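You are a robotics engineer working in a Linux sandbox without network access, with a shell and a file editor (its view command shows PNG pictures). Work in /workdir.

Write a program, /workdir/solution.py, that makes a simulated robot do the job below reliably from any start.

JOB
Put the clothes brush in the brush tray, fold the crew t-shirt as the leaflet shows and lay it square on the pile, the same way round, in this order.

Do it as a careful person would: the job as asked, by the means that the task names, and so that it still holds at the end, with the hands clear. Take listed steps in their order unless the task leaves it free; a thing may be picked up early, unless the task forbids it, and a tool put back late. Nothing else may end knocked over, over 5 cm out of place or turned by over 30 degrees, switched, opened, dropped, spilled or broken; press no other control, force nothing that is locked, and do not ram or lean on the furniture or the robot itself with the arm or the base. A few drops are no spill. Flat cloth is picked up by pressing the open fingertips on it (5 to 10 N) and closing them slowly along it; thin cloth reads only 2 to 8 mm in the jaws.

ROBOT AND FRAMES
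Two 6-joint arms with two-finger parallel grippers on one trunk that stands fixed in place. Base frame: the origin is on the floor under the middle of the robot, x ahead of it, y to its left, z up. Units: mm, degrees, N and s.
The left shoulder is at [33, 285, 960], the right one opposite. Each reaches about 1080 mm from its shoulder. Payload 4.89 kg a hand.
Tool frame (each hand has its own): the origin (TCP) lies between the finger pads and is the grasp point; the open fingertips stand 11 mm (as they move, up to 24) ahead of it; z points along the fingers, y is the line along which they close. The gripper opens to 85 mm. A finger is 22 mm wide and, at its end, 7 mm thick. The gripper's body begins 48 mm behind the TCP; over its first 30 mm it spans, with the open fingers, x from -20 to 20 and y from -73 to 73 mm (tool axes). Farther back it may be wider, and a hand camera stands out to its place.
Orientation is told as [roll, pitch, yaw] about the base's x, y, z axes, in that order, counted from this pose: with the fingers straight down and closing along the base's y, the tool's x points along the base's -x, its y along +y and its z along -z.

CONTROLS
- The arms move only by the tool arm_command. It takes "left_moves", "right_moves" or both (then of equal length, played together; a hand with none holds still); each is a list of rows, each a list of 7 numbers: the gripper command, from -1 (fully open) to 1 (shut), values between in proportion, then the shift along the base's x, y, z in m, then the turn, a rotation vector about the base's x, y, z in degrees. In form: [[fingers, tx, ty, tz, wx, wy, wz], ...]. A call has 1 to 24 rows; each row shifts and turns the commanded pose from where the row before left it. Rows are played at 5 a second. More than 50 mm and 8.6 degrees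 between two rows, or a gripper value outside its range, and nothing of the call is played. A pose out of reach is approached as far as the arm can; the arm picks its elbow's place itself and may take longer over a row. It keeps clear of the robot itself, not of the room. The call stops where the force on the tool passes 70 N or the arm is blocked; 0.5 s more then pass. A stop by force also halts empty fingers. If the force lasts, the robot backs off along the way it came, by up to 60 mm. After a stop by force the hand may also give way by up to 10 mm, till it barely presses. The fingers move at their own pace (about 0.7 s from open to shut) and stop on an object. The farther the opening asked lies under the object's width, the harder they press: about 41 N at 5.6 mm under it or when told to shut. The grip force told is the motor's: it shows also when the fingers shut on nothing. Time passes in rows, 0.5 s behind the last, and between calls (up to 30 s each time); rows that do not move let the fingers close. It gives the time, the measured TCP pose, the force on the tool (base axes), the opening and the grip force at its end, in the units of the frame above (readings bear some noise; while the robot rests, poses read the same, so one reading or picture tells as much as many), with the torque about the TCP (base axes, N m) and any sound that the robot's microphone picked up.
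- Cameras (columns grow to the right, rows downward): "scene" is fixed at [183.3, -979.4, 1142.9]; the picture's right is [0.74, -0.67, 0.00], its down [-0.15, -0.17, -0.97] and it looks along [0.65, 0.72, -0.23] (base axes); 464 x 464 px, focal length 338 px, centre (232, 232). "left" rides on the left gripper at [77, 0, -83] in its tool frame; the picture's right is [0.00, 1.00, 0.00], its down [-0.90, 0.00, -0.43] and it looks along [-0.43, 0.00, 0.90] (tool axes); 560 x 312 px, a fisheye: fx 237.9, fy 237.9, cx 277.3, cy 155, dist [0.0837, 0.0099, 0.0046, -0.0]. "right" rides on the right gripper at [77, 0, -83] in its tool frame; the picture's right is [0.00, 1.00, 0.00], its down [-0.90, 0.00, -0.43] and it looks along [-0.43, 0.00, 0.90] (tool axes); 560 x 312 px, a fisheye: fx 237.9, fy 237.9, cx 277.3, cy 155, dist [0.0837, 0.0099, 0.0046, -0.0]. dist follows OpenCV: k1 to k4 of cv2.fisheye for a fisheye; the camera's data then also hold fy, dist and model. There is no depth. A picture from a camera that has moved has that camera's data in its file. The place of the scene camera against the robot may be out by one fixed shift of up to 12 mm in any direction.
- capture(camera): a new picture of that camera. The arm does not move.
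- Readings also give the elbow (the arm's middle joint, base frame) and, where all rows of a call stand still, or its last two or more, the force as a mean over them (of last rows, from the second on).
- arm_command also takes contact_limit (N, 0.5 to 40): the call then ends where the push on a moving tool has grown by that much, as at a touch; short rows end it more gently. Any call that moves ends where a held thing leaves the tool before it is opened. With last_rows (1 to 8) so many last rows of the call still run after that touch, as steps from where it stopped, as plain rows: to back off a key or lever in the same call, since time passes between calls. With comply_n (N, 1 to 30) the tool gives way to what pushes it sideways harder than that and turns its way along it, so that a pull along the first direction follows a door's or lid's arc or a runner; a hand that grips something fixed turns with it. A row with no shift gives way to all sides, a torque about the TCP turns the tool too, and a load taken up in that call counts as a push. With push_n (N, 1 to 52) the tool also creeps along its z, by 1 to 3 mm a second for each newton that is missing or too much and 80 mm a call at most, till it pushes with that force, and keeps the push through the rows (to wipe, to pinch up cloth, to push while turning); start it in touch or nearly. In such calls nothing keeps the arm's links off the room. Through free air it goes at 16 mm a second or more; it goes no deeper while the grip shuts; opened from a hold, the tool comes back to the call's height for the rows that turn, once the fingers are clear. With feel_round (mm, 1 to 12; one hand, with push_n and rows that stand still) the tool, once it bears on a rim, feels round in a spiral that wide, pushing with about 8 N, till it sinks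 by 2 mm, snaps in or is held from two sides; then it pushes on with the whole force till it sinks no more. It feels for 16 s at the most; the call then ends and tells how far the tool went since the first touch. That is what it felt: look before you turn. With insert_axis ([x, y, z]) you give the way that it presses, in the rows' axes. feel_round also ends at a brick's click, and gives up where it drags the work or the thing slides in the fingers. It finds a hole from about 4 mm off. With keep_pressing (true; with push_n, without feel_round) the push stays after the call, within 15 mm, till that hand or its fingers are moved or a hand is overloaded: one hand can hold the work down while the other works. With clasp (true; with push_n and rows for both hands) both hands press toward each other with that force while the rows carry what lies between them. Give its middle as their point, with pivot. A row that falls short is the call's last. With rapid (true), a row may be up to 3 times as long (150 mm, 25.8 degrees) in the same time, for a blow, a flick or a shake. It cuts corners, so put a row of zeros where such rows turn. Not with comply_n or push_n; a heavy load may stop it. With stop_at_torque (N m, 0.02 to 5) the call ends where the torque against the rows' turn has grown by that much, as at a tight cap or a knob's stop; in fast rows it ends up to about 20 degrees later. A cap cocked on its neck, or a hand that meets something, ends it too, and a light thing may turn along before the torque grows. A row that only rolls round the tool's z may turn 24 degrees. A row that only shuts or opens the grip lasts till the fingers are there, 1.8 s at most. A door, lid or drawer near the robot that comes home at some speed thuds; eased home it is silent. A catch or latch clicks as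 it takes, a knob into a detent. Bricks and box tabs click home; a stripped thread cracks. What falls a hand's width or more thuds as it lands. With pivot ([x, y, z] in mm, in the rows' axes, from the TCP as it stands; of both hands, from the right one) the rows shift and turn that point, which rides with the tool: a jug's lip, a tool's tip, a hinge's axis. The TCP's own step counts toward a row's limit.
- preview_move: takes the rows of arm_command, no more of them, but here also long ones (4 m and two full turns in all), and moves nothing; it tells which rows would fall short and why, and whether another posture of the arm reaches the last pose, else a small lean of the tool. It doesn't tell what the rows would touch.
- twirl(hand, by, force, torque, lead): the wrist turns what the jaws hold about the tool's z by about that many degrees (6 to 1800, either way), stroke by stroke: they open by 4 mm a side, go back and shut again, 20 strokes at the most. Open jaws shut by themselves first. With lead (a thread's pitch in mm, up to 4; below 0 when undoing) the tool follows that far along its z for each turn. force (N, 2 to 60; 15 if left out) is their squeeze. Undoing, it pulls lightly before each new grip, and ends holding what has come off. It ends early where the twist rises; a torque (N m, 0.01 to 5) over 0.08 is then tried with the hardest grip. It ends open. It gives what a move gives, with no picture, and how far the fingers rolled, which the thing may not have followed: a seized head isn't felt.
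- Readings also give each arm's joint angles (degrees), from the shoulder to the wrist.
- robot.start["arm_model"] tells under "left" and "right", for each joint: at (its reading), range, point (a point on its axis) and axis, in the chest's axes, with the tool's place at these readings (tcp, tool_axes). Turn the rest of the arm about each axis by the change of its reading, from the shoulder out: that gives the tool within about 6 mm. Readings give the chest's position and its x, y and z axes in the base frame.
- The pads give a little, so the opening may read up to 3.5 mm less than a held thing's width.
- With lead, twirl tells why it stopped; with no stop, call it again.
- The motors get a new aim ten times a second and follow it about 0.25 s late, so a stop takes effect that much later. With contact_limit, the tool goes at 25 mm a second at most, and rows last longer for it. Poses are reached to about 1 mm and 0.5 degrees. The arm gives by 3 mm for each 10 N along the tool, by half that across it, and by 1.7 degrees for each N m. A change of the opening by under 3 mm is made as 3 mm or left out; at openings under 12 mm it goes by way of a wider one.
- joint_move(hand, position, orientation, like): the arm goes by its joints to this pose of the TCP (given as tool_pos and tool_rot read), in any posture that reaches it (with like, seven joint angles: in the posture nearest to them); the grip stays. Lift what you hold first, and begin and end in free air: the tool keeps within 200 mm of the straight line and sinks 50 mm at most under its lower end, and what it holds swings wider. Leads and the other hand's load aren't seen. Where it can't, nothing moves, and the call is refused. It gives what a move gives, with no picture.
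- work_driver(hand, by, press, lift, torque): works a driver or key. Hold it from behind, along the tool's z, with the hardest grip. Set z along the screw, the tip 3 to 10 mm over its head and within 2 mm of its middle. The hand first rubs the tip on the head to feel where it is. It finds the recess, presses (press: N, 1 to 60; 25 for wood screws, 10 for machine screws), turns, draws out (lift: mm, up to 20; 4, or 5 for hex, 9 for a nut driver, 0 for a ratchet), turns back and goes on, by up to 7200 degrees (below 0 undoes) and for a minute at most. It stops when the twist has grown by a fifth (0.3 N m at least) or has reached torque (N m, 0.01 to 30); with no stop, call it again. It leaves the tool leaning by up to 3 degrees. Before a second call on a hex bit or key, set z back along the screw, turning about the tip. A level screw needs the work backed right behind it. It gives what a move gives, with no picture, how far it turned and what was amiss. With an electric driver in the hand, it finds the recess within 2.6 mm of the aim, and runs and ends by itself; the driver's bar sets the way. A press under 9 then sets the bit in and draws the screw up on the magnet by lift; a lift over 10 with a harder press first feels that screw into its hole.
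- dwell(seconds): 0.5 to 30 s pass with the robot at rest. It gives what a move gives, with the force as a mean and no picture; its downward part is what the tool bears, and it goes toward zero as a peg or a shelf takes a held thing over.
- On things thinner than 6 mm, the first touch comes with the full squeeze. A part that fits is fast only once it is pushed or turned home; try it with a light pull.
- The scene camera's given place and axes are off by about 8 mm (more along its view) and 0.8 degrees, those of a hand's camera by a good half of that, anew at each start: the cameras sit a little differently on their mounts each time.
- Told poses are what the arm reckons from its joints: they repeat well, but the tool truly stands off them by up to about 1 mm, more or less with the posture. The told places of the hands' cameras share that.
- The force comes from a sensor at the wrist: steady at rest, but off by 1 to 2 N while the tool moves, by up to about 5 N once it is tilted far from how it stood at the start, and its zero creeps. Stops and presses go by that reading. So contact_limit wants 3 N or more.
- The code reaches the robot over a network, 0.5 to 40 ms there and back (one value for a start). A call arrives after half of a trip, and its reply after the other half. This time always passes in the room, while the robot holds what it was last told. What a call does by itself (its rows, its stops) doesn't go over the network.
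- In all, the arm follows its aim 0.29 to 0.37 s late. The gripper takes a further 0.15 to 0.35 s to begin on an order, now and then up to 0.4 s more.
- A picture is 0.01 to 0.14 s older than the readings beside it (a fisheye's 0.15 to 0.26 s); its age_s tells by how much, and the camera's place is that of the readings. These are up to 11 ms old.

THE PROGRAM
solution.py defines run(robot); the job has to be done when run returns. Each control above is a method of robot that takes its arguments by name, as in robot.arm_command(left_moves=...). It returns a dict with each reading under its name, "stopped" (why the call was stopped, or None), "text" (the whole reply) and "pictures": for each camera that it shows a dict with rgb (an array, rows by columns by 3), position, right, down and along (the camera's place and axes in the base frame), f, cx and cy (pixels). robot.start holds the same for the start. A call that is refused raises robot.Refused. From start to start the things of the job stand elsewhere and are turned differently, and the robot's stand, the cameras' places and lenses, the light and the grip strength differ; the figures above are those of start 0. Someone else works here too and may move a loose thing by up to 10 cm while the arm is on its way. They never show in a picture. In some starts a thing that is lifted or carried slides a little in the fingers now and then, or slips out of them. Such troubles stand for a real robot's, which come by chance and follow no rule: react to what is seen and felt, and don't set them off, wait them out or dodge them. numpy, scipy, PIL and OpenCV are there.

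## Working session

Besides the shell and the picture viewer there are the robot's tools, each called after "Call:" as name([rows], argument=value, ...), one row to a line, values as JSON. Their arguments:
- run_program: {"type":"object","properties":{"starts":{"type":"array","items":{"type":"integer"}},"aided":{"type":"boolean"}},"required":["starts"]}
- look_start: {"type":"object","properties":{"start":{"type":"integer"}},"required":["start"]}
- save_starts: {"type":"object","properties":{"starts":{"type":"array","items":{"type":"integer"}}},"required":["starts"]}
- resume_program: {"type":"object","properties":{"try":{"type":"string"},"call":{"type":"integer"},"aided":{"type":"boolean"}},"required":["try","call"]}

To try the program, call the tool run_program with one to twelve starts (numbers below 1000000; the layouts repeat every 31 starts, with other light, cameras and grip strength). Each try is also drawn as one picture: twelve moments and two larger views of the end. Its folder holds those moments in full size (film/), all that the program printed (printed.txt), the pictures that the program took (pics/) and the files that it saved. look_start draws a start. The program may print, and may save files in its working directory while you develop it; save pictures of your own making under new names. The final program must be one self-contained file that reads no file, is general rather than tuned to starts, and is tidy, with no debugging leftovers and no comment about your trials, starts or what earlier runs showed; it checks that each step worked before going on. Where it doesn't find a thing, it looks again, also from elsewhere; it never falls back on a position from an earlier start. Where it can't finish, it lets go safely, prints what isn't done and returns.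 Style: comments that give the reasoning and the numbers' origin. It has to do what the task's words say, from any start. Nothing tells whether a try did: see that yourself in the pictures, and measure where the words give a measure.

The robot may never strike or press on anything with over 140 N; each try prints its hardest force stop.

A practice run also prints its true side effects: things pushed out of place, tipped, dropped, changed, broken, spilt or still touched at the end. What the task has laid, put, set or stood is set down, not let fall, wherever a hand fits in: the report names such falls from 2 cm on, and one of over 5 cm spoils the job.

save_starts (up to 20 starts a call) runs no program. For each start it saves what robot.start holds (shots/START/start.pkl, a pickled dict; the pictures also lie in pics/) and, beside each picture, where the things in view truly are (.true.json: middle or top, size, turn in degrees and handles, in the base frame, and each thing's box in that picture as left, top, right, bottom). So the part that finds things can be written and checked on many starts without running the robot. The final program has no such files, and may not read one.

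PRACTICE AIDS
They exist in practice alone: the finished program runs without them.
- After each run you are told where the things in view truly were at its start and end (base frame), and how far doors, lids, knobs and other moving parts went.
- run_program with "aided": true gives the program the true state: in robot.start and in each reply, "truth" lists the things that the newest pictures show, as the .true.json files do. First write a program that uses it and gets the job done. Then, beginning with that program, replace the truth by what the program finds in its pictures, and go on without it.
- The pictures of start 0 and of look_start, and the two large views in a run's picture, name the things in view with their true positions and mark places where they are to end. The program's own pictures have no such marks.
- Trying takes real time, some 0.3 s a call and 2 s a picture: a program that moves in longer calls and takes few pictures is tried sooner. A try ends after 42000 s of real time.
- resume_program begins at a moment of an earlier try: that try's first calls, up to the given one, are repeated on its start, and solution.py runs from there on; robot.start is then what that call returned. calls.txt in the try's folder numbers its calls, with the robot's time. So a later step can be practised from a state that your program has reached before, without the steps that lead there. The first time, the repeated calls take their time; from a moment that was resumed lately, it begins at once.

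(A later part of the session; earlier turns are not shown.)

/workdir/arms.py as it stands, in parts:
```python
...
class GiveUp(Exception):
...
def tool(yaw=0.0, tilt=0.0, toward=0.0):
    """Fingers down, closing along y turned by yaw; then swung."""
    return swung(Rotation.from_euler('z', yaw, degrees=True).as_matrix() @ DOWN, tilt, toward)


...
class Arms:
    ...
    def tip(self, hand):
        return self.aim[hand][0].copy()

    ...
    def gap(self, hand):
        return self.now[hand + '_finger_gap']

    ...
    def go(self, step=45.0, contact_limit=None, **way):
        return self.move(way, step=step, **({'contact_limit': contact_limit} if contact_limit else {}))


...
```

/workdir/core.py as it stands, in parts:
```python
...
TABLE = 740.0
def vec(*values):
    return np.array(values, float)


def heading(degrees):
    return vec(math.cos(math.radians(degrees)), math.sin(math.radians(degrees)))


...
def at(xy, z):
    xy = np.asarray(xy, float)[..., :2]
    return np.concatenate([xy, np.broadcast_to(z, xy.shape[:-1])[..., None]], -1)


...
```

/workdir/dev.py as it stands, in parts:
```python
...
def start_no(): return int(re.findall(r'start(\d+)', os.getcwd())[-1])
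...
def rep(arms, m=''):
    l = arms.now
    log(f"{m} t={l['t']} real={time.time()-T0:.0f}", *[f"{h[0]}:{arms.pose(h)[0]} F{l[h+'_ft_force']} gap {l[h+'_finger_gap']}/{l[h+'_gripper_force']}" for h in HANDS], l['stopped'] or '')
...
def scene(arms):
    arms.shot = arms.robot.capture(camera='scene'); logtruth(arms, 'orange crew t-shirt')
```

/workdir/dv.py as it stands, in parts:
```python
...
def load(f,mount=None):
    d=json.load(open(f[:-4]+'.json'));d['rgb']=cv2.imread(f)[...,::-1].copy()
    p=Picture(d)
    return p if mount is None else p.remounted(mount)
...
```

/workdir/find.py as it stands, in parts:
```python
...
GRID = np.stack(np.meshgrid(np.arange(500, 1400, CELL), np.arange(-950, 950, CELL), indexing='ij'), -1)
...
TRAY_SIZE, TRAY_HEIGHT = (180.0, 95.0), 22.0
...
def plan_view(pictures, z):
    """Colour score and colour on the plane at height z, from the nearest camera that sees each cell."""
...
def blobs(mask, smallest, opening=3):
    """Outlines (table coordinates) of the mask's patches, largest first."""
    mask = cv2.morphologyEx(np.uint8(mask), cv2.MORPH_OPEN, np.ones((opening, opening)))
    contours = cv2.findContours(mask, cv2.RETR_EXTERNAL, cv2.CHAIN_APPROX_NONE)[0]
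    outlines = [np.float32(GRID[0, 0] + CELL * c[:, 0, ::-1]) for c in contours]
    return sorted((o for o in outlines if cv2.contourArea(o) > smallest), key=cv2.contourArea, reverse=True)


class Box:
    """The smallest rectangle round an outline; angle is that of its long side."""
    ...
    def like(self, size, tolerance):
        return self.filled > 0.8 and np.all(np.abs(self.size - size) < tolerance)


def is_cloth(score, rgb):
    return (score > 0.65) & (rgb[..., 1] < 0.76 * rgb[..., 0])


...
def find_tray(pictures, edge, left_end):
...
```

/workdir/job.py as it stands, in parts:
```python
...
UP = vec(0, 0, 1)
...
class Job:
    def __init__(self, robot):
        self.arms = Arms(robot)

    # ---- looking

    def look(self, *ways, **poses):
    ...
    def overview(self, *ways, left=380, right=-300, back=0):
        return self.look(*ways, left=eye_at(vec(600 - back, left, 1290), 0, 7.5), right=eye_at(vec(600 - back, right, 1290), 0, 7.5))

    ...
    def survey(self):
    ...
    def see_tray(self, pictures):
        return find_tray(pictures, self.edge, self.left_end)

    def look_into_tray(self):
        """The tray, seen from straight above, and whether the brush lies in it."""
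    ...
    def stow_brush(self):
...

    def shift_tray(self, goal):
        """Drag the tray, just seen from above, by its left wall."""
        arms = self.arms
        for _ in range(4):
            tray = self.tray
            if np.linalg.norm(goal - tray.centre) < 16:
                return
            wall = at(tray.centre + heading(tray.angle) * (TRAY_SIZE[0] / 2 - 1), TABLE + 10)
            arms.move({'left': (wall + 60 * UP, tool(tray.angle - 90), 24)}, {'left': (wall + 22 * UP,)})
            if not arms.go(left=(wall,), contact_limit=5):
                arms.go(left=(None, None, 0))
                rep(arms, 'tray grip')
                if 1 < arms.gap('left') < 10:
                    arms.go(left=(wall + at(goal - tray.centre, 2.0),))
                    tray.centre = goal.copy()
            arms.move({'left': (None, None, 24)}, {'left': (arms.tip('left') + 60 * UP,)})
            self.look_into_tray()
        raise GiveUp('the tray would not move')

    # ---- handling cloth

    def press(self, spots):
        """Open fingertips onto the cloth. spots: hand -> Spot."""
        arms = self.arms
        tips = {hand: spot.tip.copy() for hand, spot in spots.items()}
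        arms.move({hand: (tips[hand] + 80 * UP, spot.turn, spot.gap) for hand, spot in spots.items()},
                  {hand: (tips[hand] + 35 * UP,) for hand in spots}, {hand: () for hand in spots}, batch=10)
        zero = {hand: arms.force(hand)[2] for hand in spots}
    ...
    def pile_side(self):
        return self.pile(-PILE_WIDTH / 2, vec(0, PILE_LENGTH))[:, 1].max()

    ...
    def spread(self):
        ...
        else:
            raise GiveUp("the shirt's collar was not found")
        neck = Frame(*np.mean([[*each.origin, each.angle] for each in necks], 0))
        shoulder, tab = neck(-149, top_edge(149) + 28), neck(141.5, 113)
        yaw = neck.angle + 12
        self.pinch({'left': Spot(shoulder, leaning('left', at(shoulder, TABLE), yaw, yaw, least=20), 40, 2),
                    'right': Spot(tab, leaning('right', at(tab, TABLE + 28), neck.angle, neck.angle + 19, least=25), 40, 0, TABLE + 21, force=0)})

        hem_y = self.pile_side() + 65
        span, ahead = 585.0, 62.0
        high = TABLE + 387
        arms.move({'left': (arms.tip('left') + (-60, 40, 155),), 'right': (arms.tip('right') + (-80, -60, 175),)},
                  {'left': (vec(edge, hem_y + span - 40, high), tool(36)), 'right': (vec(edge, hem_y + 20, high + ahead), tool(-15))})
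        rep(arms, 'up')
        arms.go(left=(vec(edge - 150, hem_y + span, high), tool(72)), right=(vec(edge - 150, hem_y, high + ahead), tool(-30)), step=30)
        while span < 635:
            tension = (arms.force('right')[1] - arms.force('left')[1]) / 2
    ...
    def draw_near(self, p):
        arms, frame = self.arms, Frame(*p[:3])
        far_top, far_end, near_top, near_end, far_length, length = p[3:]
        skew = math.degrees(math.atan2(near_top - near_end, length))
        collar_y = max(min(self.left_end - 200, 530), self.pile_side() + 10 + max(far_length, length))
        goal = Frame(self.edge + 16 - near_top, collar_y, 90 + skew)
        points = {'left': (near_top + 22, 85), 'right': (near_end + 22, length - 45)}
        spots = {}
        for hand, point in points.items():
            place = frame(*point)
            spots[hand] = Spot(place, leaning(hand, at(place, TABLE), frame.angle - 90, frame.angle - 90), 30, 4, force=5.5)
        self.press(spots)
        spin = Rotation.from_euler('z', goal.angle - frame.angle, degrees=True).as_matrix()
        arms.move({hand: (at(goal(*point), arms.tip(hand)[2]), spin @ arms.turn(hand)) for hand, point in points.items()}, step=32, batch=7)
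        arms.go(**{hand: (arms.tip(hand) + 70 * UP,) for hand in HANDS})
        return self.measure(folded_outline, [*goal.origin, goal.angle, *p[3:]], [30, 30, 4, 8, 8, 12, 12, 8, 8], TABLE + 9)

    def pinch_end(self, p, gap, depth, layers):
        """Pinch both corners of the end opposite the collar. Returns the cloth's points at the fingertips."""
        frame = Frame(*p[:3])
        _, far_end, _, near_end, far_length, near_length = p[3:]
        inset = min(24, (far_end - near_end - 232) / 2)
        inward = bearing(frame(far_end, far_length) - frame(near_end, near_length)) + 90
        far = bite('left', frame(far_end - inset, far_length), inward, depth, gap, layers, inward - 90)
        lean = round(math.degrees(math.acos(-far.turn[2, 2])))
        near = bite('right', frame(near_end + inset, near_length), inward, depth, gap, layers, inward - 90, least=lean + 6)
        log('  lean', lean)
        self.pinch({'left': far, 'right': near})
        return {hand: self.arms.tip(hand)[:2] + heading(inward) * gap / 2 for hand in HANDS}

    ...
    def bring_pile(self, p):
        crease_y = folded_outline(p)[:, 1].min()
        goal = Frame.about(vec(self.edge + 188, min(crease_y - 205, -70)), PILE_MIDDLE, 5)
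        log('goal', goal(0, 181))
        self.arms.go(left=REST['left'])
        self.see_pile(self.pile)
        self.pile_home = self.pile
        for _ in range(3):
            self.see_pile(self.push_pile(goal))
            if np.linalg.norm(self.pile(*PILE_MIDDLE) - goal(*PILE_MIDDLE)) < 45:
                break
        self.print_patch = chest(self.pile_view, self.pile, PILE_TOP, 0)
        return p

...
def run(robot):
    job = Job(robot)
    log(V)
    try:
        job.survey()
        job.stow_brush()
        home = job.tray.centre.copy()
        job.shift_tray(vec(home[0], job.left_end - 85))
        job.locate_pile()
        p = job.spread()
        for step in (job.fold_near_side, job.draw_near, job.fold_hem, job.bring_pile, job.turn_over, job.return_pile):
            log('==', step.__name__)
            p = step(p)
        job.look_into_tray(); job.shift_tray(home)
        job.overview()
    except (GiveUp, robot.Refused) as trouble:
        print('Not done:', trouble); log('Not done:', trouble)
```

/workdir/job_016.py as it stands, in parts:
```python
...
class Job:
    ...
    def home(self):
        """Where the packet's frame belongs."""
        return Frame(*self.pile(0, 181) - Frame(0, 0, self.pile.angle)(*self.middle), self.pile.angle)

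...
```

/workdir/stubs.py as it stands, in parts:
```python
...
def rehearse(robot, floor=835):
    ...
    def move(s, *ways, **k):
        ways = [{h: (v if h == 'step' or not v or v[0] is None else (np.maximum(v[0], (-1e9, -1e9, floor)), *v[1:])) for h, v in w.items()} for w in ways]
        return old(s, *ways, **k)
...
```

```bash
cd /workdir; cat find.py dev.py flags.py stubs.py mk.sh mock3.py
```

```text
# ---------------------------------------------------------------- finding things

CELL = 2.0
GRID = np.stack(np.meshgrid(np.arange(500, 1400, CELL), np.arange(-950, 950, CELL), indexing='ij'), -1)
FINGERS = [[(140, 170), (215, 170), (215, 312), (0, 312)], [(345, 170), (420, 170), (560, 312), (345, 312)],
           [(0, 292), (560, 292), (560, 312), (0, 312)]]
PILE_TOP, PILE_WIDTH, PILE_LENGTH = TABLE + 39, 286.0, 372.0
PILE_MIDDLE = (0, 190)
BRUSH_SIZE, BRUSH_HEIGHT = (130.0, 42.0), 33.0
TRAY_SIZE, TRAY_HEIGHT = (180.0, 95.0), 22.0


def unhidden(picture, points):
    free = cv2.fillPoly(np.ones(picture.score.shape, np.float32), [np.int32(FINGERS[0])], 0)
    for corners in FINGERS[1:]:
        cv2.fillPoly(free, [np.int32(corners)], 0)
    return picture.sample(free, points) > 0.99


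def common_spots(first, second):
    """Details of the cloth as each of two pictures, taken from one place, puts them on the table."""
    points = at(GRID, TABLE + 15)
    views, both = [], np.uint8(np.linalg.norm(GRID - first.eye[:2], axis=-1) < 650)
    for picture in (first, second):
        grey = np.nan_to_num(picture.sample(np.log(picture.rgb[..., 0] + 20), points))
        detail = cv2.GaussianBlur(grey, (0, 0), 1) - cv2.GaussianBlur(grey, (0, 0), 6)
        views.append(np.uint8(np.clip(128 + 350 * detail, 0, 255)))
        both &= unhidden(picture, points)
    cloth = cv2.dilate(np.uint8(first.sample(first.score, points) > 0.8), np.ones((9, 9)))
    here = cv2.goodFeaturesToTrack(views[0], 150, 0.02, 6, mask=cv2.erode(both, np.ones((27, 27))) & cloth, blockSize=9)
    if here is None or len(here) < 10:
        return np.zeros((2, 0, 3))
    there, found, _ = cv2.calcOpticalFlowPyrLK(*views, here, None, winSize=(23, 23), maxLevel=2)
    return [at(GRID[0, 0] + CELL * cells[found[:, 0] > 0, 0, ::-1], TABLE + 15) for cells in (here, there)]


def mount_error(first, *others):
    pairs = [(other, *common_spots(first, other)) for other in others]
    light = np.max([picture.rgb for picture in (first, *others)], 0).max(-1)[222:240].mean(0)
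    dark = np.flatnonzero(light < 0.6 * np.percentile(light[225:330], 20))
    jaw_column = (dark[dark < 277].max(initial=0) + dark[dark > 277].min(initial=554)) / 2
    jaw_middle = first.eye + first.axes @ vec(0, 41, 117)

    def landing(picture, spots, mount):
        eye = picture.eye + picture.axes @ mount[3:]
        rays = (spots - picture.eye) @ Rotation.from_rotvec(picture.axes @ mount[:3], degrees=True).as_matrix().T
        return (eye + rays * (spots[:, 2:] - eye[2]) / rays[:, 2:])[:, :2]

    def misses(mount):
        apart = np.concatenate([landing(first, here, mount) - landing(other, there, mount) for other, here, there in pairs]).ravel()
        off_middle = first.remounted(mount).pixel(jaw_middle)[0] - jaw_column
        return [*apart / np.sqrt(1 + (apart / 3) ** 2) / 3, off_middle / 0.7, *mount / np.repeat([0.35, 4.0], 3)]

    return least_squares(misses, np.zeros(6)).x


def plan_view(pictures, z):
    """Colour score and colour on the plane at height z, from the nearest camera that sees each cell."""
    points = at(GRID, z)
    nearest = np.full(GRID.shape[:2], np.inf)
    score, rgb = np.full(GRID.shape[:2], np.nan, np.float32), np.zeros(points.shape, np.float32)
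    for picture in pictures:
        distance = np.linalg.norm(GRID - picture.eye[:2], axis=-1)
        better = unhidden(picture, points) & (distance < nearest)
        nearest[better] = distance[better]
        score[better] = picture.sample(picture.score, points)[better]
        rgb[better] = picture.sample(picture.rgb, points)[better]
    return score, rgb


def blobs(mask, smallest, opening=3):
    """Outlines (table coordinates) of the mask's patches, largest first."""
    mask = cv2.morphologyEx(np.uint8(mask), cv2.MORPH_OPEN, np.ones((opening, opening)))
    contours = cv2.findContours(mask, cv2.RETR_EXTERNAL, cv2.CHAIN_APPROX_NONE)[0]
    outlines = [np.float32(GRID[0, 0] + CELL * c[:, 0, ::-1]) for c in contours]
    return sorted((o for o in outlines if cv2.contourArea(o) > smallest), key=cv2.contourArea, reverse=True)


class Box:
    """The smallest rectangle round an outline; angle is that of its long side."""

    def __init__(self, outline, near_angle=0.0):
        centre, (a, b), angle = cv2.minAreaRect(outline)
        self.centre, self.size = vec(*centre), vec(max(a, b), min(a, b)) + CELL
        self.angle = (angle + (0 if a >= b else 90) - near_angle + 90) % 180 - 90 + near_angle
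        self.filled = cv2.contourArea(outline) / max(a * b, 1)

    def like(self, size, tolerance):
        return self.filled > 0.8 and np.all(np.abs(self.size - size) < tolerance)


def is_cloth(score, rgb):
    return (score > 0.65) & (rgb[..., 1] < 0.76 * rgb[..., 0])


def find_table(pictures):
    """The x of the table's near edge and the y of its left end."""
    patches = blobs(plan_view(pictures, TABLE)[0] < 0.14, 3e5, 7)
    if not patches:
        return None
    x, y = patches[0].T
    edge = np.median([x[y == column].min() for column in np.unique(y)])
    left_end = np.median([y[x == row].max() for row in np.unique(x[(x > edge) & (x < edge + 300)])])
    return float(edge - CELL), float(left_end + CELL)


def find_tray(pictures, edge, left_end):
    score, rgb = plan_view(pictures, TABLE + 0.7 * TRAY_HEIGHT)
    pale = (score > 0.16) & ~is_cloth(score, rgb) & (GRID[..., 0] > edge + 8) & (GRID[..., 1] < left_end - 14)
    pale &= rgb[..., 2] > 0.45 * np.median(rgb[score < 0.14][:, 2])
    for outline in blobs(cv2.morphologyEx(np.uint8(pale), cv2.MORPH_CLOSE, np.ones((5, 5))), 8000, 7):
        box = Box(outline, 90)
        if outline[:, 1].max() > left_end - 20 and 125 < box.size[0] < TRAY_SIZE[0] + 30:
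            box.centre += heading(box.angle) * (TRAY_SIZE[0] + 3 - box.size[0]) / 2
            box.size[0] = TRAY_SIZE[0]
        if box.like(vec(*TRAY_SIZE) + 5, 22) and box.centre[0] < edge + 450 and box.centre[1] > left_end - 800:
            return box


def find_brush(picture):
    z = PILE_TOP + BRUSH_HEIGHT
    score, rgb = plan_view([picture], z)
    red, green = rgb[..., 0], rgb[..., 1]
    wood = (green > 0.76 * red) & (green < red) & (red > 90)
    wood &= np.linalg.norm(GRID - picture.eye[:2], axis=-1) < 1.15 * (picture.eye[2] - z)
    found = []
    for rank, level in enumerate((0.46, 0.41, 0.36)):
        for outline in blobs(wood & (score > level), 1500, 5):
            box = Box(outline)
            ray = at(box.centre, z) - picture.eye
            shrink = BRUSH_SIZE[0] / box.size[0]
            height = picture.eye[2] + ray[2] * shrink
            if box.like(vec(*BRUSH_SIZE) / shrink, 12) and TABLE - 20 < height < TABLE + 140:
                usual = min(TABLE + BRUSH_HEIGHT + 2, z, key=lambda level: abs(level - height))
                height = usual if height < usual + 0.09 * -ray[2] else height
                found.append((np.hypot(*ray[:2]) + 10 * rank, picture.eye + ray * (height - picture.eye[2]) / ray[2], box.angle))
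    return min(found, key=lambda item: item[0])[1:] if found else None


def fit_pile(pictures, guess, z=PILE_TOP - 8):
    p, _, miss = fit_outline(pictures, folded_outline, [*guess.origin, guess.angle, *np.repeat([140, -140, 365], 2)],
                             [30, 30, 6, 4, 4, 4, 4, 6, 6], z, (45, 30, 20, 14, 14))
    log('  fit_pile', p, np.mean(np.abs(miss) < 8).round(2))
    return Frame(*p[:3]) if np.mean(np.abs(miss) < 8) > 0.55 else None


def find_pile(pictures):
    score, rgb = plan_view(pictures, PILE_TOP - 8)
    for outline in blobs(is_cloth(score, rgb), 6e4, 5):
        box = Box(outline)
        if box.like((PILE_LENGTH + 10, PILE_WIDTH + 10), 45):
            return fit_pile(pictures, Frame(*box.centre + heading(box.angle) * PILE_LENGTH / 2, box.angle))


def neck_outline(p):
    corners = [(78, 0), *shoulders(80, -207)[4:]]
    corners[-1] = (-207, top_edge(207) + p[3])
    return Frame(*p[:3])(*np.transpose(corners))


def over(pile, xy, margin=0.0):
    u, v = pile.of(xy)
    return (np.abs(u) < PILE_WIDTH / 2 + margin) & (np.abs(v - PILE_LENGTH / 2 + 5) < PILE_LENGTH / 2 + margin)


def find_heap(pictures, pile):
    score, rgb = plan_view(pictures, TABLE + 4)
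    heaps = blobs(is_cloth(score, rgb) & ~over(pile, GRID, 45), 4e4)
    return heaps[0] if heaps else None


def find_neck(pictures, pile):
    heap = find_heap(pictures, pile)
    if heap is None:
        return None
    score, _ = plan_view(pictures, TABLE + 4)
    score = np.clip(np.nan_to_num(score, nan=0.5), 0, 1)
    best = (-1, None)
    for angle in range(-60, 61, 4):
        points, normals = along_outline(neck_outline([0, 0, angle, 10]), [4, 4, 4, 4, 4, 4, 3, 6])
        origins = heap - Frame(0, 0, angle)(-78, 0)
        sides = []
        for side in (-5, 5):
            cells = np.float32((origins[:, None] + points + side * normals - GRID[0, 0]) / CELL)
            sides.append(cv2.remap(score, cells[..., 1], cells[..., 0], cv2.INTER_LINEAR).mean(1))
        match = sides[0] - sides[1]
        if match.max() > best[0]:
            best = match.max(), [*origins[match.argmax()], angle, 10]
    p, _, miss = fit_outline(pictures, neck_outline, best[1], [15, 15, 5, 15], TABLE + 4, (14, 14, 10))
    if np.mean(np.abs(miss) < 3) > 0.85:
        return Frame(*p[:3])


def chest(picture, frame, z, margin):
    """The contrast pattern on the packet's chest, in its own frame."""
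    u, v = np.meshgrid(np.arange(-90 - margin, 91 + margin, CELL), np.arange(90 - margin, 301 + margin, CELL))
    places = frame(u, v)
    light = picture.sample(np.log(picture.rgb[..., 0] + 20), at(places, z))
    light = np.nan_to_num(light, nan=np.nanmedian(light))
    return cv2.GaussianBlur(light, (0, 0), 0.8) - cv2.GaussianBlur(light, (0, 0), 9)


def find_chest(picture, patch, guess, z, margin=60):
    best = (-1, guess)
    for spins in (np.arange(-18, 19, 3), np.arange(-2, 2.1, 0.5)):
        start = best[1]
        for spin in spins:
            frame = Frame.about(start(*PILE_MIDDLE), PILE_MIDDLE, start.angle + spin)
            _, match, _, cell = cv2.minMaxLoc(cv2.matchTemplate(chest(picture, frame, z, margin), patch, cv2.TM_CCOEFF_NORMED))
            if match > best[0]:
                best = match, Frame(*frame(*vec(*cell) * CELL - margin), frame.angle)
    return best[::-1]


import time, os, re
np.set_printoptions(precision=1, suppress=True, linewidth=200)
T0 = time.time()
def log(*a):
    with open('log.txt', 'a') as f: print(*a, file=f)
def start_no(): return int(re.findall(r'start(\d+)', os.getcwd())[-1])
def truth(r):
    t = r.get('truth', [])
    return t if isinstance(t, list) else t['things']
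def rep(arms, m=''):
    l = arms.now
    log(f"{m} t={l['t']} real={time.time()-T0:.0f}", *[f"{h[0]}:{arms.pose(h)[0]} F{l[h+'_ft_force']} gap {l[h+'_finger_gap']}/{l[h+'_gripper_force']}" for h in HANDS], l['stopped'] or '')
def logtruth(arms, only=None):
    for t in truth(arms.shot):
        if only and only not in t['name']: continue
        log('   truth', {k: v for k, v in t.items() if k not in ('box',)})
def scene(arms):
    arms.shot = arms.robot.capture(camera='scene'); logtruth(arms, 'orange crew t-shirt')
STOP_EARLY = False

# rehearsal: finders stubbed, tips kept above the cloth
def rehearse(robot, floor=835):
    T = {t['name']: t for t in truth(robot.start)}
    c = T['orange crew t-shirt']['centre']; dx, dy = round(c[0] - 845), round(c[1] - 15)
    b = T['clothes brush']['centre']
    G = globals()
    pile = Frame.about(vec(b[0] + 14, b[1] - 12), (0, 181), (-10, 0, 13)[start_no() % 3])
    G['fit_outline'] = lambda pics, o, g, *a, **k: (np.array(g, float), None, np.zeros(3))
    G['find_neck'] = lambda *a: Frame(1051 + dx, 59 + dy, 1.3)
    G['find_pile'] = lambda *a: pile
    G['find_heap'] = lambda *a: np.array([[650 + dx, -310 + dy], [1052 + dx, 370 + dy]])
    G['edge_offsets'] = lambda pic, pts, *a: np.zeros(len(pts)); G['chest'] = lambda *a: None; G['find_chest'] = lambda p, pa, g, z: (g, 1)
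    G['scene'] = lambda *a: None; G['logtruth'] = lambda *a: None
    Arms.picture = lambda s, h: None; Arms.gap = lambda s, h: 3.0
    old = Arms.move
    def move(s, *ways, **k):
        ways = [{h: (v if h == 'step' or not v or v[0] is None else (np.maximum(v[0], (-1e9, -1e9, floor)), *v[1:])) for h, v in w.items()} for w in ways]
        return old(s, *ways, **k)
    Arms.move = move
    def press(s, spots):
        s.arms.move({h: (p.tip + 80 * UP, p.turn, p.gap) for h, p in spots.items()}, {h: (p.tip,) for h, p in spots.items()})
        rep(s.arms, 'press')
        if floor > 800 and start_no() < 31: s.arms.robot.capture(camera='scene')
    Job.press = press
    job = Job(robot); job.edge, job.left_end = 600 + dx, 650 + dy
    job.locate_pile()
    if floor < 800: p = job.fold_near_side(job.spread())
    else: p = vec(1000, 420 + dy, 78, 142, 140, -142, -140, 678, 682)
    for step in (job.draw_near, job.fold_hem, job.bring_pile, job.turn_over, job.return_pile):
        log('==', step.__name__); t = job.arms.now['t']
        if floor < 800: print(' ', step.__name__)
        p = step(p)
run = rehearse
cat core.py arms.py "$@" > solution.py
import sys
args=sys.argv[1:];sys.argv=sys.argv[:1]
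exec(open('mock.py').read())
for n in map(int,args):
    d=f'/tmp/mock/x_start{n}';os.makedirs(d,exist_ok=True);os.chdir(d);print('== start',n)
    if os.path.exists('log.txt'): os.remove('log.txt')
    G={};exec(compile(open('/workdir/solution.py').read(),'/workdir/solution.py','exec'),G)
    r=M(n);G['run'](r,0);print('  t',r.l['t'])
```

```bash
cd /workdir; cat dv.py steps.py last.py mont.py show.py; ls runs | awk -F_ '{print $1}' | sort | uniq -c; ls runs | grep ^016
```

```text
# dev loader: solution's functions + run pictures
import glob,json,re,sys,ast
exec(open('/workdir/core.py').read()+open('/workdir/arms.py').read()+open('/workdir/find.py').read())
np.set_printoptions(precision=1, suppress=True, linewidth=200)
def load(f,mount=None):
    d=json.load(open(f[:-4]+'.json'));d['rgb']=cv2.imread(f)[...,::-1].copy()
    p=Picture(d)
    return p if mount is None else p.remounted(mount)
class Run:
    def __init__(s,run,n):
        s.dir=f'/workdir/runs/{run}_start{n}';s.log=open(s.dir+'/log.txt').read()
        m=re.search(r'mount (\[.*?\]) (\[.*?\])',s.log);s.mount={'left':np.array(eval(m[1])),'right':np.array(eval(m[2]))}
        s.files=sorted(glob.glob(s.dir+'/pics/*.png'))
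    def pic(s,f,raw=False): return load(f,None if raw else s.mount['left' if 'left' in f else 'right'])
    def truths(s,name): return [t for t in (ast.literal_eval(l.strip()[6:]) for l in s.log.split('\n') if l.strip().startswith('truth')) if t['name']==name]
    def pile(s):
        t=max(s.truths('folded crew t-shirt')[:2],key=lambda t:t['centre'][2]);a=t['yaw']+90
        return Frame(*(vec(*t['centre'][:2])+heading(a)*181),a)
# top views after each measured step:  steps.py RUN out first last starts...
import sys,glob,json
from show import topview,overlay,mont,L
import numpy as np,cv2
def pairs(r):
    fs=sorted(glob.glob(r+'/pics/*.png'));out=[]
    for a,b,c in zip(fs,fs[1:],fs[2:]):
        if a.endswith('left.png') and b.endswith('right.png') and c.endswith('scene.png') and '000' not in a:
            pa,pb=[json.load(open(f[:-4]+'.json'))['position'] for f in (a,b)]
            if pa[2]>1270: out.append(((a,b),(a,b)))
            elif 1170<pa[2]<1190 and pb[2]<1020: out.append(((a,),(a,b)))
            elif 1195<pb[2]<1225 and pa[2]<1070: out.append(((b,),(a,b)))
    return out
if __name__=='__main__':
    run,out=sys.argv[1:3];k0,k1=map(int,sys.argv[3:5]);ims=[];lab=[]
    for s in sys.argv[5:]:
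        r=f'runs/{run}_start{s}';ps=pairs(r)
        for k in range(k0,k1+1):
            if k>=len(ps): ims.append(np.zeros((10,10,3),np.uint8));lab.append('');continue
            D=[L.loadpic(f) for f in ps[k][0]];y=np.mean([d['position'][1] for d in D])
            if len(D)==2: im,px=topview(D,748,560,1150,y-400,y+420,1.9)
            else:
                x=D[0]['position'][0]
                im,px=topview(D,760,x-270,x+290,y-260,y+260,1.8)
            ims.append(im);lab.append(f'{s}/{k}')
    n=k1-k0+1
    mont(ims,n*max(1,1900//(n*max(i.shape[1] for i in ims))),out,lab)
import sys,glob
from mont import mont
import cv2
run,out,n=sys.argv[1],sys.argv[2],int(sys.argv[3]);ims=[];lab=[]
for s in sys.argv[4:]:
    fs=sorted(glob.glob(f'runs/{run}_start{s}/pics/*scene.png'))[-n:]
    ims+=[cv2.imread(f)[110:,20:420] for f in fs];lab+=[s+':'+f[-13:-10] for f in fs]
mont(ims,n,out,lab,min(1,4.7/n))
import sys,cv2,numpy as np
def mont(ims,cols,path,labels=None,scale=1):
    ims=[cv2.resize(i,None,fx=scale,fy=scale,interpolation=cv2.INTER_AREA if scale<1 else cv2.INTER_CUBIC) if scale!=1 else i.copy() for i in ims]
    h=max(i.shape[0] for i in ims);w=max(i.shape[1] for i in ims)
    rows=(len(ims)+cols-1)//cols
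    M=np.zeros((rows*h,cols*w,3),np.uint8)
    for k,i in enumerate(ims):
        if i.ndim==2:i=cv2.cvtColor(i,cv2.COLOR_GRAY2BGR)
        if labels: 
            cv2.putText(i,str(labels[k]),(4,18),0,0.6,(0,0,0),4);cv2.putText(i,str(labels[k]),(4,18),0,0.6,(0,255,255),1)
        M[k//cols*h:k//cols*h+i.shape[0],k%cols*w:k%cols*w+i.shape[1]]=i
    cv2.imwrite(path,M)
if __name__=='__main__':
    out,cols,scale=sys.argv[1],int(sys.argv[2]),float(sys.argv[3])
    fs=sys.argv[4:]
    mont([cv2.imread(f) for f in fs],cols,out,[f.split('/')[-1][:-4] for f in fs],scale)
from core import *
import oldlib as L, glob
from mont import mont
def topview(pics,z=745,x0=540,x1=1200,y0=-450,y1=560,mm=1.6):
    X,Y=np.meshgrid(np.arange(x1,x0,-mm),np.arange(y1,y0,-mm),indexing='ij');P=np.stack([X,Y,np.full_like(X,z)],-1)
    best=np.full(X.shape,1e9);out=np.zeros(X.shape+(3,),np.uint8)
    for p in pics:
        o=L.ortho(p,z,x0,x1,y0,y1,mm);d=np.linalg.norm(P-p['position'],axis=-1)
        uv=L.project(p,P)
        bad=(uv[...,1]>182)&((abs(uv[...,0]-190)<60+(uv[...,1]-182))&(uv[...,0]<212)|(abs(uv[...,0]-370)<60+(uv[...,1]-182))&(uv[...,0]>350))|(uv[...,1]>290)|(uv[...,1]<0)|(uv[...,0]<0)|(uv[...,0]>559)
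        d=d+bad*1e4;m=d<best;out[m]=o[m];best[m]=d[m]
    im=L.grid(out[...,::-1],x1,y1,mm)
    px=lambda q:(int(round((y1-q[1])/mm)),int(round((x1-q[0])/mm)))
    return im,px
def overlay(im,px,corners=None,pts=None,marks=()):
    if corners is not None: cv2.polylines(im,[np.array([px(c) for c in corners])],False,(0,255,0),1)
    if pts is not None:
        for q in pts: cv2.circle(im,px(q),1,(255,0,255),-1)
    for q in marks: cv2.drawMarker(im,px(q),(255,255,255),cv2.MARKER_TILTED_CROSS,9,1)
    return im
      1 002
      1 004
      1 005
      1 006
      3 007
      8 008
     12 009
      6 010
      4 011
     12 012
      1 013
      1 014
      8 015
     12 016
     12 017
016_start62
016_start63
016_start64
016_start65
016_start68
016_start69
016_start71
016_start72
016_start76
016_start81
016_start85
016_start86
```

```bash
cd /workdir; cat mock.py; python - <<'E'
import json,glob
for n in range(31):
    T={}
    for f in glob.glob(f'shots/{n}/**/*.true.json',recursive=True):
        t=json.load(open(f)); t=t if isinstance(t,list) else t['things']
        for x in t: T[x['name']]=x
    if n==0: print(T.keys())
    c=T['orange crew t-shirt']['centre'];dx,dy=round(c[0]-845),round(c[1]-15)
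    s=f'{n} dx{dx} dy{dy} '
    for k,v in T.items():
        if 'tray' in k or 'leaf' in k or 'brush' in k or 'stand' in k: s+=f"| {k[:10]} {v['centre'][0]-dx:.0f} {v['centre'][1]-dy:.0f} {v.get('yaw')} "
    print(s)
E
```

```text
import sys,os,pickle,json,runpy,numpy as np
from oldlib import *
class Refused(Exception):pass
class M:
    Refused=Refused
    def __init__(s,n):
        s.start=pickle.load(open(f'/workdir/shots/{n%31}/start.pkl','rb'));T={}
        for c in('scene','left','right'):
            for t in json.load(open(f'/workdir/shots/{n%31}/pics/000_{c}.true.json'))['things']:T[t['name']]=t
        T.setdefault('folded crew t-shirt',dict(name='folded crew t-shirt',centre=[T['clothes brush']['centre'][0]+15,T['clothes brush']['centre'][1]-5,770],yaw=-90));s.start['truth']=list(T.values());s.l=dict(s.start);s.l['text']=''
    def capture(s,camera): return dict(truth=s.start['truth'],pictures={camera:s.start['pictures'][camera]})
    def dwell(s,seconds): s.l['t']+=seconds;return dict(s.l)
    def arm_command(s,**k):
        n=0
        for h in HANDS:
            rows=k.get(h+'_moves')
            if rows is None: continue
            assert 1<=len(rows)<=24 and n in(0,len(rows));n=len(rows)
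            p=np.array(s.l[h+'_tool_pos'],float);R=rpy(*s.l[h+'_tool_rot']);m=3 if k.get('rapid') else 1
            for r in rows:
                r=np.array(r,float);assert r.shape==(7,) and abs(r[0])<=1 and np.linalg.norm(r[1:4])<=.05*m and np.linalg.norm(r[4:])<=8.6*m,r
                p=p+r[1:4]*1000;R=Rot.from_rotvec(r[4:],degrees=True).as_matrix()@R
                Y=(2*np.degrees(np.arctan2(*Rot.from_matrix(R@np.diag([-1.,1,-1])).as_quat()[2:]))-np.degrees(np.arctan2(*(p-BASE[h])[1::-1]))+180)%360-180
                if abs(Y)>158: print('!!ROLL',h,p.round(),round(Y))
                if stretch(h,p,R)>812: print('!!REACH',h,p.round(),round(stretch(h,p,R)))
            s.l[h+'_tool_pos']=p.round(1).tolist();s.l[h+'_tool_rot']=to_rpy(R).round(1).tolist();s.l[h+'_finger_gap']=max(2.3,round((1-r[0])*42.5,1))
        s.l['t']=round(s.l['t']+n*.2+.5,1);return dict(s.l)
for n in map(int,sys.argv[1:]):
    d=f'/tmp/mock/x_start{n}';os.makedirs(d,exist_ok=True);os.chdir(d);print('== start',n)
    runpy.run_path('/workdir/solution.py')['run'](M(n))
dict_keys(['clothes brush', 'crew tray', 'orange crew t-shirt', 'brush tray'])Traceback (most recent call last):
  File "<stdin>", line 11, in <module>
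KeyError: 'centre'
```

```bash
cd /workdir; python - <<'E'
import json,glob
for n in range(31):
    T={}
    for f in glob.glob(f'shots/{n}/**/*.true.json',recursive=True):
        t=json.load(open(f)); t=t if isinstance(t,list) else t['things']
        for x in t: T[x['name']]=x
    if n==0: print(T)
    c=T['orange crew t-shirt']['centre'];dx,dy=round(c[0]-845),round(c[1]-15)
    s=f'{n} dx{dx} dy{dy} '
    for k,v in T.items():
        if 'centre' in v and 'orange' not in k: s+=f"| {k[:10]} {v['centre'][0]-dx:.0f} {v['centre'][1]-dy:.0f} {v.get('yaw')} "
    print(s)
E
```

```text
{'clothes brush': {'name': 'clothes brush', 'centre': [821.0, -484.0, 796.0], 'size': [42.0, 130.0, 33.0], 'yaw': -78.0, 'tilt': 0, 'foot_top_z': [779.0, 812.0], 'box': [10, 178, 51, 227]}, 'crew tray': {'name': 'crew tray', 'top': [726.0, 347.0, 744.0], 'size': [89.0, 174.0], 'yaw': 8.0}, 'orange crew t-shirt': {'name': 'orange crew t-shirt', 'centre': [845.0, 15.0, 749.0], 'corners': [[871.0, -317.0, 742.0], [1051.0, 138.0, 742.0], [805.0, 370.0, 742.0], [650.0, -110.0, 742.0]], 'top_z': 811.0, 'own_corners': [[927.0, -86.0, 775.0], [772.0, 81.0, 765.0], [892.0, -300.0, 741.0], [832.0, 367.0, 741.0]], 'lies_open': 0.5, 'neck': [1032.0, 58.0, 742.0], 'box': [91, 124, 366, 267]}, 'brush tray': {'name': 'brush tray', 'centre': [726.0, 347.0, 751.0], 'size': [95.0, 180.0, 22.0], 'yaw': 8.0, 'tilt': 0, 'foot_top_z': [740.0, 762.0], 'box': [318, 136, 408, 193]}}
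0 dx0 dy0 | clothes br 821 -484 -78.0 | brush tray 726 347 8.0 
1 dx0 dy100 | clothes br 838 -484 -85.0 | brush tray 698 291 -21.0 
2 dx0 dy200 | clothes br 843 -510 -86.0 | brush tray 677 256 -1.0 
3 dx0 dy100 | clothes br 850 -480 -81.0 | brush tray 694 303 -16.0 | folded cre 866 -492 -94.0 
4 dx0 dy50 | clothes br 848 -498 -90.0 | brush tray 707 260 8.0 
5 dx0 dy100 | clothes br 846 -502 -69.0 | brush tray 697 304 -22.0 
6 dx50 dy150 | clothes br 840 -514 -67.0 | brush tray 703 236 -7.0 
7 dx0 dy0 | clothes br 830 -501 -73.0 | brush tray 720 348 1.0 | folded cre 845 -501 -86.0 
8 dx0 dy200 | clothes br 807 -501 -76.0 | brush tray 690 207 -2.0 
9 dx0 dy50 | clothes br 833 -486 -76.0 | brush tray 684 325 11.0 | folded cre 848 -491 -90.0 
10 dx50 dy100 | clothes br 826 -471 -83.0 | brush tray 705 283 -20.0 
11 dx0 dy200 | clothes br 845 -522 -64.0 | brush tray 680 284 -3.0 
12 dx0 dy100 | clothes br 833 -492 -69.0 | brush tray 722 333 -9.0 
13 dx50 dy150 | clothes br 860 -499 -76.0 | brush tray 686 240 -1.0 
14 dx0 dy100 | clothes br 859 -519 -72.0 | brush tray 677 316 -6.0 
15 dx0 dy150 | clothes br 850 -499 -70.0 | brush tray 696 271 18.0 | folded cre 866 -496 -84.0 
16 dx0 dy100 | clothes br 839 -510 -69.0 | brush tray 709 320 2.0 | folded cre 854 -508 -82.0 
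17 dx0 dy150 | clothes br 825 -514 -77.0 | brush tray 724 308 -3.0 | folded cre 836 -526 -87.0 
18 dx0 dy0 | clothes br 852 -478 -81.0 | brush tray 727 351 7.0 
19 dx0 dy50 | clothes br 851 -522 -82.0 | brush tray 709 265 10.0 
20 dx0 dy50 | clothes br 830 -476 -81.0 | brush tray 705 281 7.0 | folded cre 846 -487 -94.0 
21 dx0 dy200 | clothes br 818 -499 -77.0 | brush tray 690 219 -6.0 | folded cre 836 -506 -91.0 
22 dx0 dy50 | clothes br 836 -508 -83.0 | brush tray 679 246 -5.0 
23 dx50 dy200 | clothes br 826 -515 -75.0 | brush tray 696 329 -17.0 
24 dx0 dy150 | clothes br 855 -526 -80.0 | brush tray 707 331 -3.0 | folded cre 871 -536 -93.0 
25 dx0 dy0 | clothes br 842 -513 -90.0 | brush tray 689 237 5.0 
26 dx0 dy150 | clothes br 839 -506 -82.0 | brush tray 702 306 -13.0 
27 dx50 dy150 | clothes br 832 -510 -85.0 | brush tray 670 208 3.0 
28 dx0 dy50 | clothes br 828 -511 -69.0 | brush tray 679 184 -2.0 
29 dx0 dy50 | clothes br 827 -529 -78.0 | brush tray 688 225 11.0 
30 dx0 dy100 | clothes br 830 -526 -77.0 | brush tray 708 343 8.0 | folded cre 847 -533 -90.0 
```

View /workdir/start0/pics/000_scene.png

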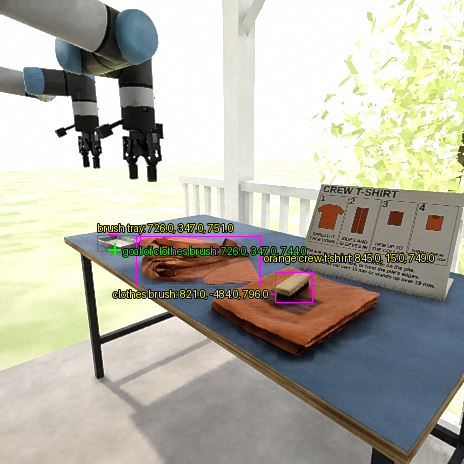

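```bash
cd /workdir; for s in 62 63 64 65 68 69 72 76 81 85 86; do echo "== $s"; grep -E "^(far|mount)|FIT" runs/016_start$s/log.txt | sed -e 's/mount.*table/table/' | cut -c1-190 | head -6; done
```

```text
== 62
table 602.0 646.0
far t=137.5 real=2437 l:[1110.5  316.6  759.4] F[-2.0, -2.2, -0.8] gap 3.9/6.4 r:[1051.5 -287.1  757.2] F[-0.2, 1.7, 0.1] gap 3.1/25.2 
  FIT   [ 997.6  379.    78.8  150.8  139.  -243.   688.4   11.8    4.1] seen 0.92 good 0.85
  FIT   [1001.7  372.9   78.4  143.1  137.  -123.7 -144.2  680.   685.5] seen 0.99 good 0.96
  FIT   [ 734.8  343.7   92.1  140.   138.7 -121.3 -148.5  679.5  682. ] seen 0.73 good 0.71
== 63
table 598.0 740.0
far t=111.8 real=2107 l:[1122.2  455.   761.1] F[0.8, -1.8, 1.6] gap 3.8/6.8 r:[1045.3 -167.1  758.6] F[0.8, 4.3, -0.3] gap 2.9/26.2 
  FIT   [1010.   538.6   77.3  142.4  137.  -235.5  683.4    7.3    2.6] seen 0.96 good 0.94
  FIT   [1009.3  533.9   76.5  139.7  137.9 -129.5 -143.7  678.9  683.2] seen 1.0 good 0.99
  FIT   [ 739.5  466.1   91.6  136.9  139.8 -127.6 -150.2  677.2  683.4] seen 0.82 good 0.79
  FIT   [ 758.3 -178.7  -93.   127.6  134.1 -144.6 -147.2  346.9  332. ] seen 0.62 good 0.51
== 64
table 596.0 844.0
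far t=114.4 real=2251 l:[1119.2  531.4  760.5] F[-1.1, -1.3, 0.6] gap 4.3/4.2 r:[1046.8  -90.5  756.3] F[-0.2, 2.4, 0.2] gap 2.3/24.9 
  FIT   [ 997.6  616.4   77.7  149.7  140.5 -232.9  688.     8.     7.4] seen 0.95 good 0.94
  FIT   [ 990.8  610.6   77.6  149.8  140.3 -117.  -140.7  681.7  686.3] seen 0.99 good 0.99
  FIT   [ 721.2  545.1   92.5  146.   138.7 -118.2 -141.1  680.6  684.2] seen 0.75 good 0.73
  FIT   [ 738.9  -73.8  -88.9  119.9  122.3 -161.5 -149.6  339.8  329.2] seen 0.72 good 0.61
== 65
table 601.0 746.0
== 68
table 652.0 796.0
far t=136.1 real=2335 l:[1120.1  492.   759.6] F[2.2, -2.5, 1.2] gap 3.2/28.8 r:[1081.6 -135.7  758.6] F[-1.1, 2.7, -0.3] gap 2.5/28.3 
  FIT   [ 998.8  560.9   80.4  151.7  145.8 -240.6  690.3    3.5   -7.3] seen 0.83 good 0.77
  FIT   [ 994.6  551.1   79.4  143.6  141.  -121.8 -132.2  681.1  686.1] seen 1.0 good 0.98
  FIT   [ 783.5  498.5   91.1  140.1  139.1 -122.8 -134.2  681.   685.9] seen 0.88 good 0.88
  FIT   [ 793.8 -132.3  -92.6  122.8  125.3 -134.3 -147.6  325.9  329.2] seen 0.62 good 0.56
== 69
table 570.0 644.0
far t=112.9 real=2359 l:[1098.1  325.2  760.3] F[-0.9, -0.8, 1.0] gap 3.6/6.1 r:[1019.2 -285.9  756.6] F[0.3, 1.6, -1.0] gap 2.5/28.2 
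  FIT   [ 980.5  409.2   76.7  144.9  140.4 -237.9  686.6    7.8    0.2] seen 0.87 good 0.81
  FIT   [ 974.6  404.1   75.8  144.4  140.  -118.8 -139.4  677.2  684.3] seen 1.0 good 1.0
  FIT   [ 699.3  344.5   91.8  142.8  139.2 -118.8 -139.3  677.   685.4] seen 0.64 good 0.64
== 72
table 650.0 740.0
far t=116.0 real=2271 l:[1116.2  465.   761. ] F[1.3, -4.2, 1.5] gap 3.2/42.2 r:[1088.6 -161.5  756.6] F[-0.9, 1.1, -0.9] gap 2.6/41.6 
  FIT   [1005.5  536.2   80.9  134.1  137.4 -236.   681.1    6.3   -2.6] seen 0.88 good 0.85
  FIT   [ 994.5  532.7   80.9  130.   137.1 -127.2 -137.6  674.7  680.1] seen 0.99 good 0.99
  FIT   [ 788.6  468.6   91.1  129.2  137.6 -126.5 -140.4  675.3  680.4] seen 0.82 good 0.8
  FIT   [ 820.5 -192.1  -91.   126.5  131.9 -131.7 -136.5  346.2  358.5] seen 0.4 good 0.32
== 76
table 600.0 738.0
far t=130.8 real=2310 l:[1117.   426.7  761. ] F[-3.9, -2.3, 1.5] gap 3.3/19.8 r:[1048.4 -197.5  757.9] F[0.2, 1.7, -0.8] gap 3.3/19.9 
  FIT   [ 997.4  503.7   78.4  139.2  135.5 -234.8  679.7    6.9    0.6] seen 0.96 good 0.95
  FIT   [ 987.   501.3   77.9  135.3  135.4 -132.5 -143.3  674.3  681.2] seen 1.0 good 1.0
  FIT   [ 745.6  435.2   90.9  132.7  136.6 -131.8 -147.9  675.7  683.9] seen 1.0 good 1.0
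  FIT   [ 760.5 -192.8  -94.8  131.8  136.9 -131.6 -142.8  341.7  335.3] seen 0.66 good 0.59
== 81
table 600.0 690.0
far t=115.5 real=2393 l:[1112.4  358.4  760.4] F[-0.2, -0.1, -1.7] gap 3.6/33.5 r:[1049.  -266.5  756.8] F[-0.2, 2.6, -0.7] gap 2.7/34.3 
  FIT   [1006.5  431.2   77.   131.6  144.1 -231.8  681.4    8.2    2.7] seen 0.96 good 0.95
  FIT   [1007.4  428.6   76.4  130.   144.4 -133.  -134.9  678.6  682.6] seen 0.99 good 0.99
  FIT   [ 747.4  365.3   90.   129.   144.9 -133.3 -136.7  680.8  684.4] seen 0.87 good 0.86
  FIT   [ 758.4 -266.2  -92.7  133.3  138.  -125.4 -140.7  337.2  345.9] seen 0.54 good 0.41
== 85
table 650.0 838.0
far t=111.4 real=2170 l:[1119.   516.8  761.2] F[-0.6, -0.1, -1.4] gap 3.5/29.6 r:[1074.5 -108.6  757.5] F[-0.6, -1.4, 2.3] gap 2.5/29.8 
  FIT   [1017.3  591.7   76.9  131.4  160.2 -237.4  683.1    3.1   -6.3] seen 0.82 good 0.78
  FIT   [1016.3  586.3   76.2  129.7  162.3 -134.6 -127.7  675.1  679.7] seen 1.0 good 0.99
  FIT   [ 797.5  522.8   89.3  130.   162.9 -136.9 -127.9  676.   680. ] seen 0.75 good 0.74
  FIT   [ 821.  -105.2  -92.1  136.9  143.  -131.5 -136.5  353.   324.6] seen 0.55 good 0.51
== 86
table 602.0 790.0
far t=113.9 real=2136 l:[1118.8  438.4  761.1] F[-1.1, -2.4, -1.6] gap 3.5/7.0 r:[1049.8 -175.7  757.2] F[-0.1, 2.3, -0.7] gap 2.3/32.5 
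  FIT   [ 998.8  523.    77.8  148.8  147.5 -234.   682.9    8.1    1.3] seen 0.96 good 0.91
  FIT   [ 993.4  516.5   77.1  147.7  148.5 -128.3 -136.5  674.9  680.8] seen 1.0 good 1.0
  FIT   [ 742.8  454.3   90.6  145.3  150.4 -128.8 -137.4  677.2  682.3] seen 0.95 good 0.95
  FIT   [ 756.  -173.5  -93.3  128.8  132.4 -141.5 -152.4  321.2  312.4] seen 0.64 good 0.61
```

```bash
cd /workdir; python - <<'E'
s=open('find.py').read()
a=s.index("def find_tray"); b=s.index("def find_brush")
s=s[:a]+'''def find_tray(pictures, edge, left_end, near_angle):
    score, rgb = plan_view(pictures, TABLE + 0.7 * TRAY_HEIGHT)
    pale = (score > 0.16) & ~is_cloth(score, rgb) & (GRID[..., 0] > edge + 8) & (GRID[..., 1] < left_end - 14)
    pale &= rgb[..., 2] > 0.45 * np.median(rgb[score < 0.14][:, 2])
    for outline in blobs(cv2.morphologyEx(np.uint8(pale), cv2.MORPH_CLOSE, np.ones((5, 5))), 8000, 7):
        box = Box(outline, near_angle)
        if outline[:, 1].max() > left_end - 20 and abs(box.angle - 180) < 20 and 55 < box.size[1] < TRAY_SIZE[1]:
            box.centre += heading(box.angle - 90) * (TRAY_SIZE[1] + 3 - box.size[1]) / 2
            box.size[1] = TRAY_SIZE[1]
        if box.like(vec(*TRAY_SIZE) + 5, 22) and box.centre[0] < edge + 450 and box.centre[1] > left_end - 800:
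            return box


'''+s[b:]
open('find.py','w').write(s)
s=open('job.py').read()
s=s.replace('''        self.arms = Arms(robot)

    # ---- looking''','''        self.arms = Arms(robot)
        self.tray = None

    # ---- looking''')
s=s.replace("return find_tray(pictures, self.edge, self.left_end)","return find_tray(pictures, self.edge, self.left_end, self.tray.angle if self.tray else 90)")
a=s.index("    def shift_tray"); b=s.index("    # ---- handling cloth")
s=s[:a]+'''    def shift_tray(self, centre, angle):
        """Drag the tray, just seen from above, by the end wall that it had on its left."""
        arms = self.arms

        def grip(centre, angle, up=0):
            return {'left': (at(centre + heading(angle) * (TRAY_SIZE[0] / 2 - 1), TABLE + 10 + up), tool(angle - 90))}

        for _ in range(4):
            tray = self.tray
            if np.linalg.norm(centre - tray.centre) + abs(angle - tray.angle) < 18:
                return
            arms.move({'left': (*grip(tray.centre, tray.angle, 60)['left'], 24)}, grip(tray.centre, tray.angle, 22))
            if not arms.move(grip(tray.centre, tray.angle), contact_limit=5):
                arms.go(left=(None, None, 0))
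                rep(arms, 'tray grip')
                if 1 < arms.gap('left') < 10:
                    clear = grip(vec(self.edge + 115, self.left_end - 150), min(angle, tray.angle), 2)
                    arms.move(*[clear] * (abs(angle - tray.angle) > 45), grip(centre, angle, 2))
                    tray.centre, tray.angle = centre.copy(), angle
            arms.move({'left': (None, None, 24)}, {'left': (arms.tip('left') + 60 * UP,)})
            self.look_into_tray()
        raise GiveUp('the tray would not move')

'''+s[b:]
s=s.replace("hem_y = self.pile_side() + 65","hem_y = max(self.pile_side() + 65, min(self.left_end - 825, -150))")
s=s.replace("collar_y = max(min(self.left_end - 200, 530), self.pile_side() + 10 + max(far_length, length))","collar_y = max(min(self.left_end - 122, self.edge - 45), self.pile_side() + 10 + max(far_length, length))")
s=s.replace("depth, gap, layers, inward - 90)\n        lean","depth, gap, layers, inward - 90 - askew)\n        lean").replace("def pinch_end(self, p, gap, depth, layers):","def pinch_end(self, p, gap, depth, layers, askew=0):")
s=s.replace("vec(self.edge + 188, min(crease_y - 205, -70))","vec(min(self.edge + 188, 805), min(crease_y - 205, -70))")
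s=s.replace('''        home = job.tray.centre.copy()
        job.shift_tray(vec(home[0], job.left_end - 85))''','''        home = job.tray.centre.copy(), job.tray.angle
        job.shift_tray(vec(job.edge + 115, job.left_end - 50), 180)''').replace("job.shift_tray(home)","job.shift_tray(*home)")
open('job.py','w').write(s)
E
sh mk.sh find.py dev.py flags.py job.py stubs.py; python mock3.py 0 9 1 2 6 23 10; for n in 0 9 1 2 6 23 10; do grep -E "lean|slide|goal" /tmp/mock/x_start$n/log.txt | cut -c1-150 | tr '\n' ' '; echo; done
```

```text
== start 0
  draw_near
  fold_hem
  bring_pile
  turn_over
  return_pile
  t 135.5
== start 9
  draw_near
  fold_hem
  bring_pile
  turn_over
  return_pile
  t 133.1
== start 1
  draw_near
  fold_hem
  bring_pile
  turn_over
  return_pile
  t 132.5
== start 2
  draw_near
  fold_hem
  bring_pile
  turn_over
  return_pile
  t 133.1
== start 6
  draw_near
  fold_hem
  bring_pile
  turn_over
  return_pile
  t 130.6
== start 23
  draw_near
  fold_hem
  bring_pile
  turn_over
  return_pile
  t 130.1
== start 10
  draw_near
  fold_hem
  bring_pile
  turn_over
  return_pile
  t 130.8
  lean 26   held {'left': array([116., 647.]), 'right': array([-119.2,  647. ])} free 278.0 slide 39.0 goal [797.  -80.2]   lean 9 
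  lean 20   held {'left': array([116., 647.]), 'right': array([-119.2,  647. ])} free 278.0 slide 66.0 goal [797.  -80.2]   lean 9 
  lean 20   held {'left': array([116., 647.]), 'right': array([-119.2,  647. ])} free 278.0 slide 66.0 goal [797.  -80.2]   lean 9 
  lean 20   held {'left': array([116., 647.]), 'right': array([-119.2,  647. ])} free 278.0 slide 66.0 goal [797.  -80.2]   lean 9 
  lean 24   held {'left': array([116., 647.]), 'right': array([-119.2,  647. ])} free 278.0 slide 116.0 goal [814.  -80.2]   lean 9 
  lean 24   held {'left': array([116., 647.]), 'right': array([-119.2,  647. ])} free 278.0 slide 116.0 goal [814.  -80.2]   lean 9 
  lean 24   held {'left': array([116., 647.]), 'right': array([-119.2,  647. ])} free 278.0 slide 116.0 goal [814.  -80.2]   lean 9 
```

```bash
cd /workdir; cat > stubs2.py <<'E'

def run(robot):
    if start_no() < 31: return rehearse(robot)
    job = Job(robot)
    job.survey(); job.stow_brush()
    home = job.tray.centre.copy(), job.tray.angle
    job.shift_tray(vec(job.edge + 115, job.left_end - 50), 180)
    job.overview(); scene(job.arms)
    job.look_into_tray(); job.shift_tray(*home)
    job.overview()
E
sh mk.sh find.py dev.py flags.py job.py stubs.py stubs2.py
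```

```text
(no output)
```

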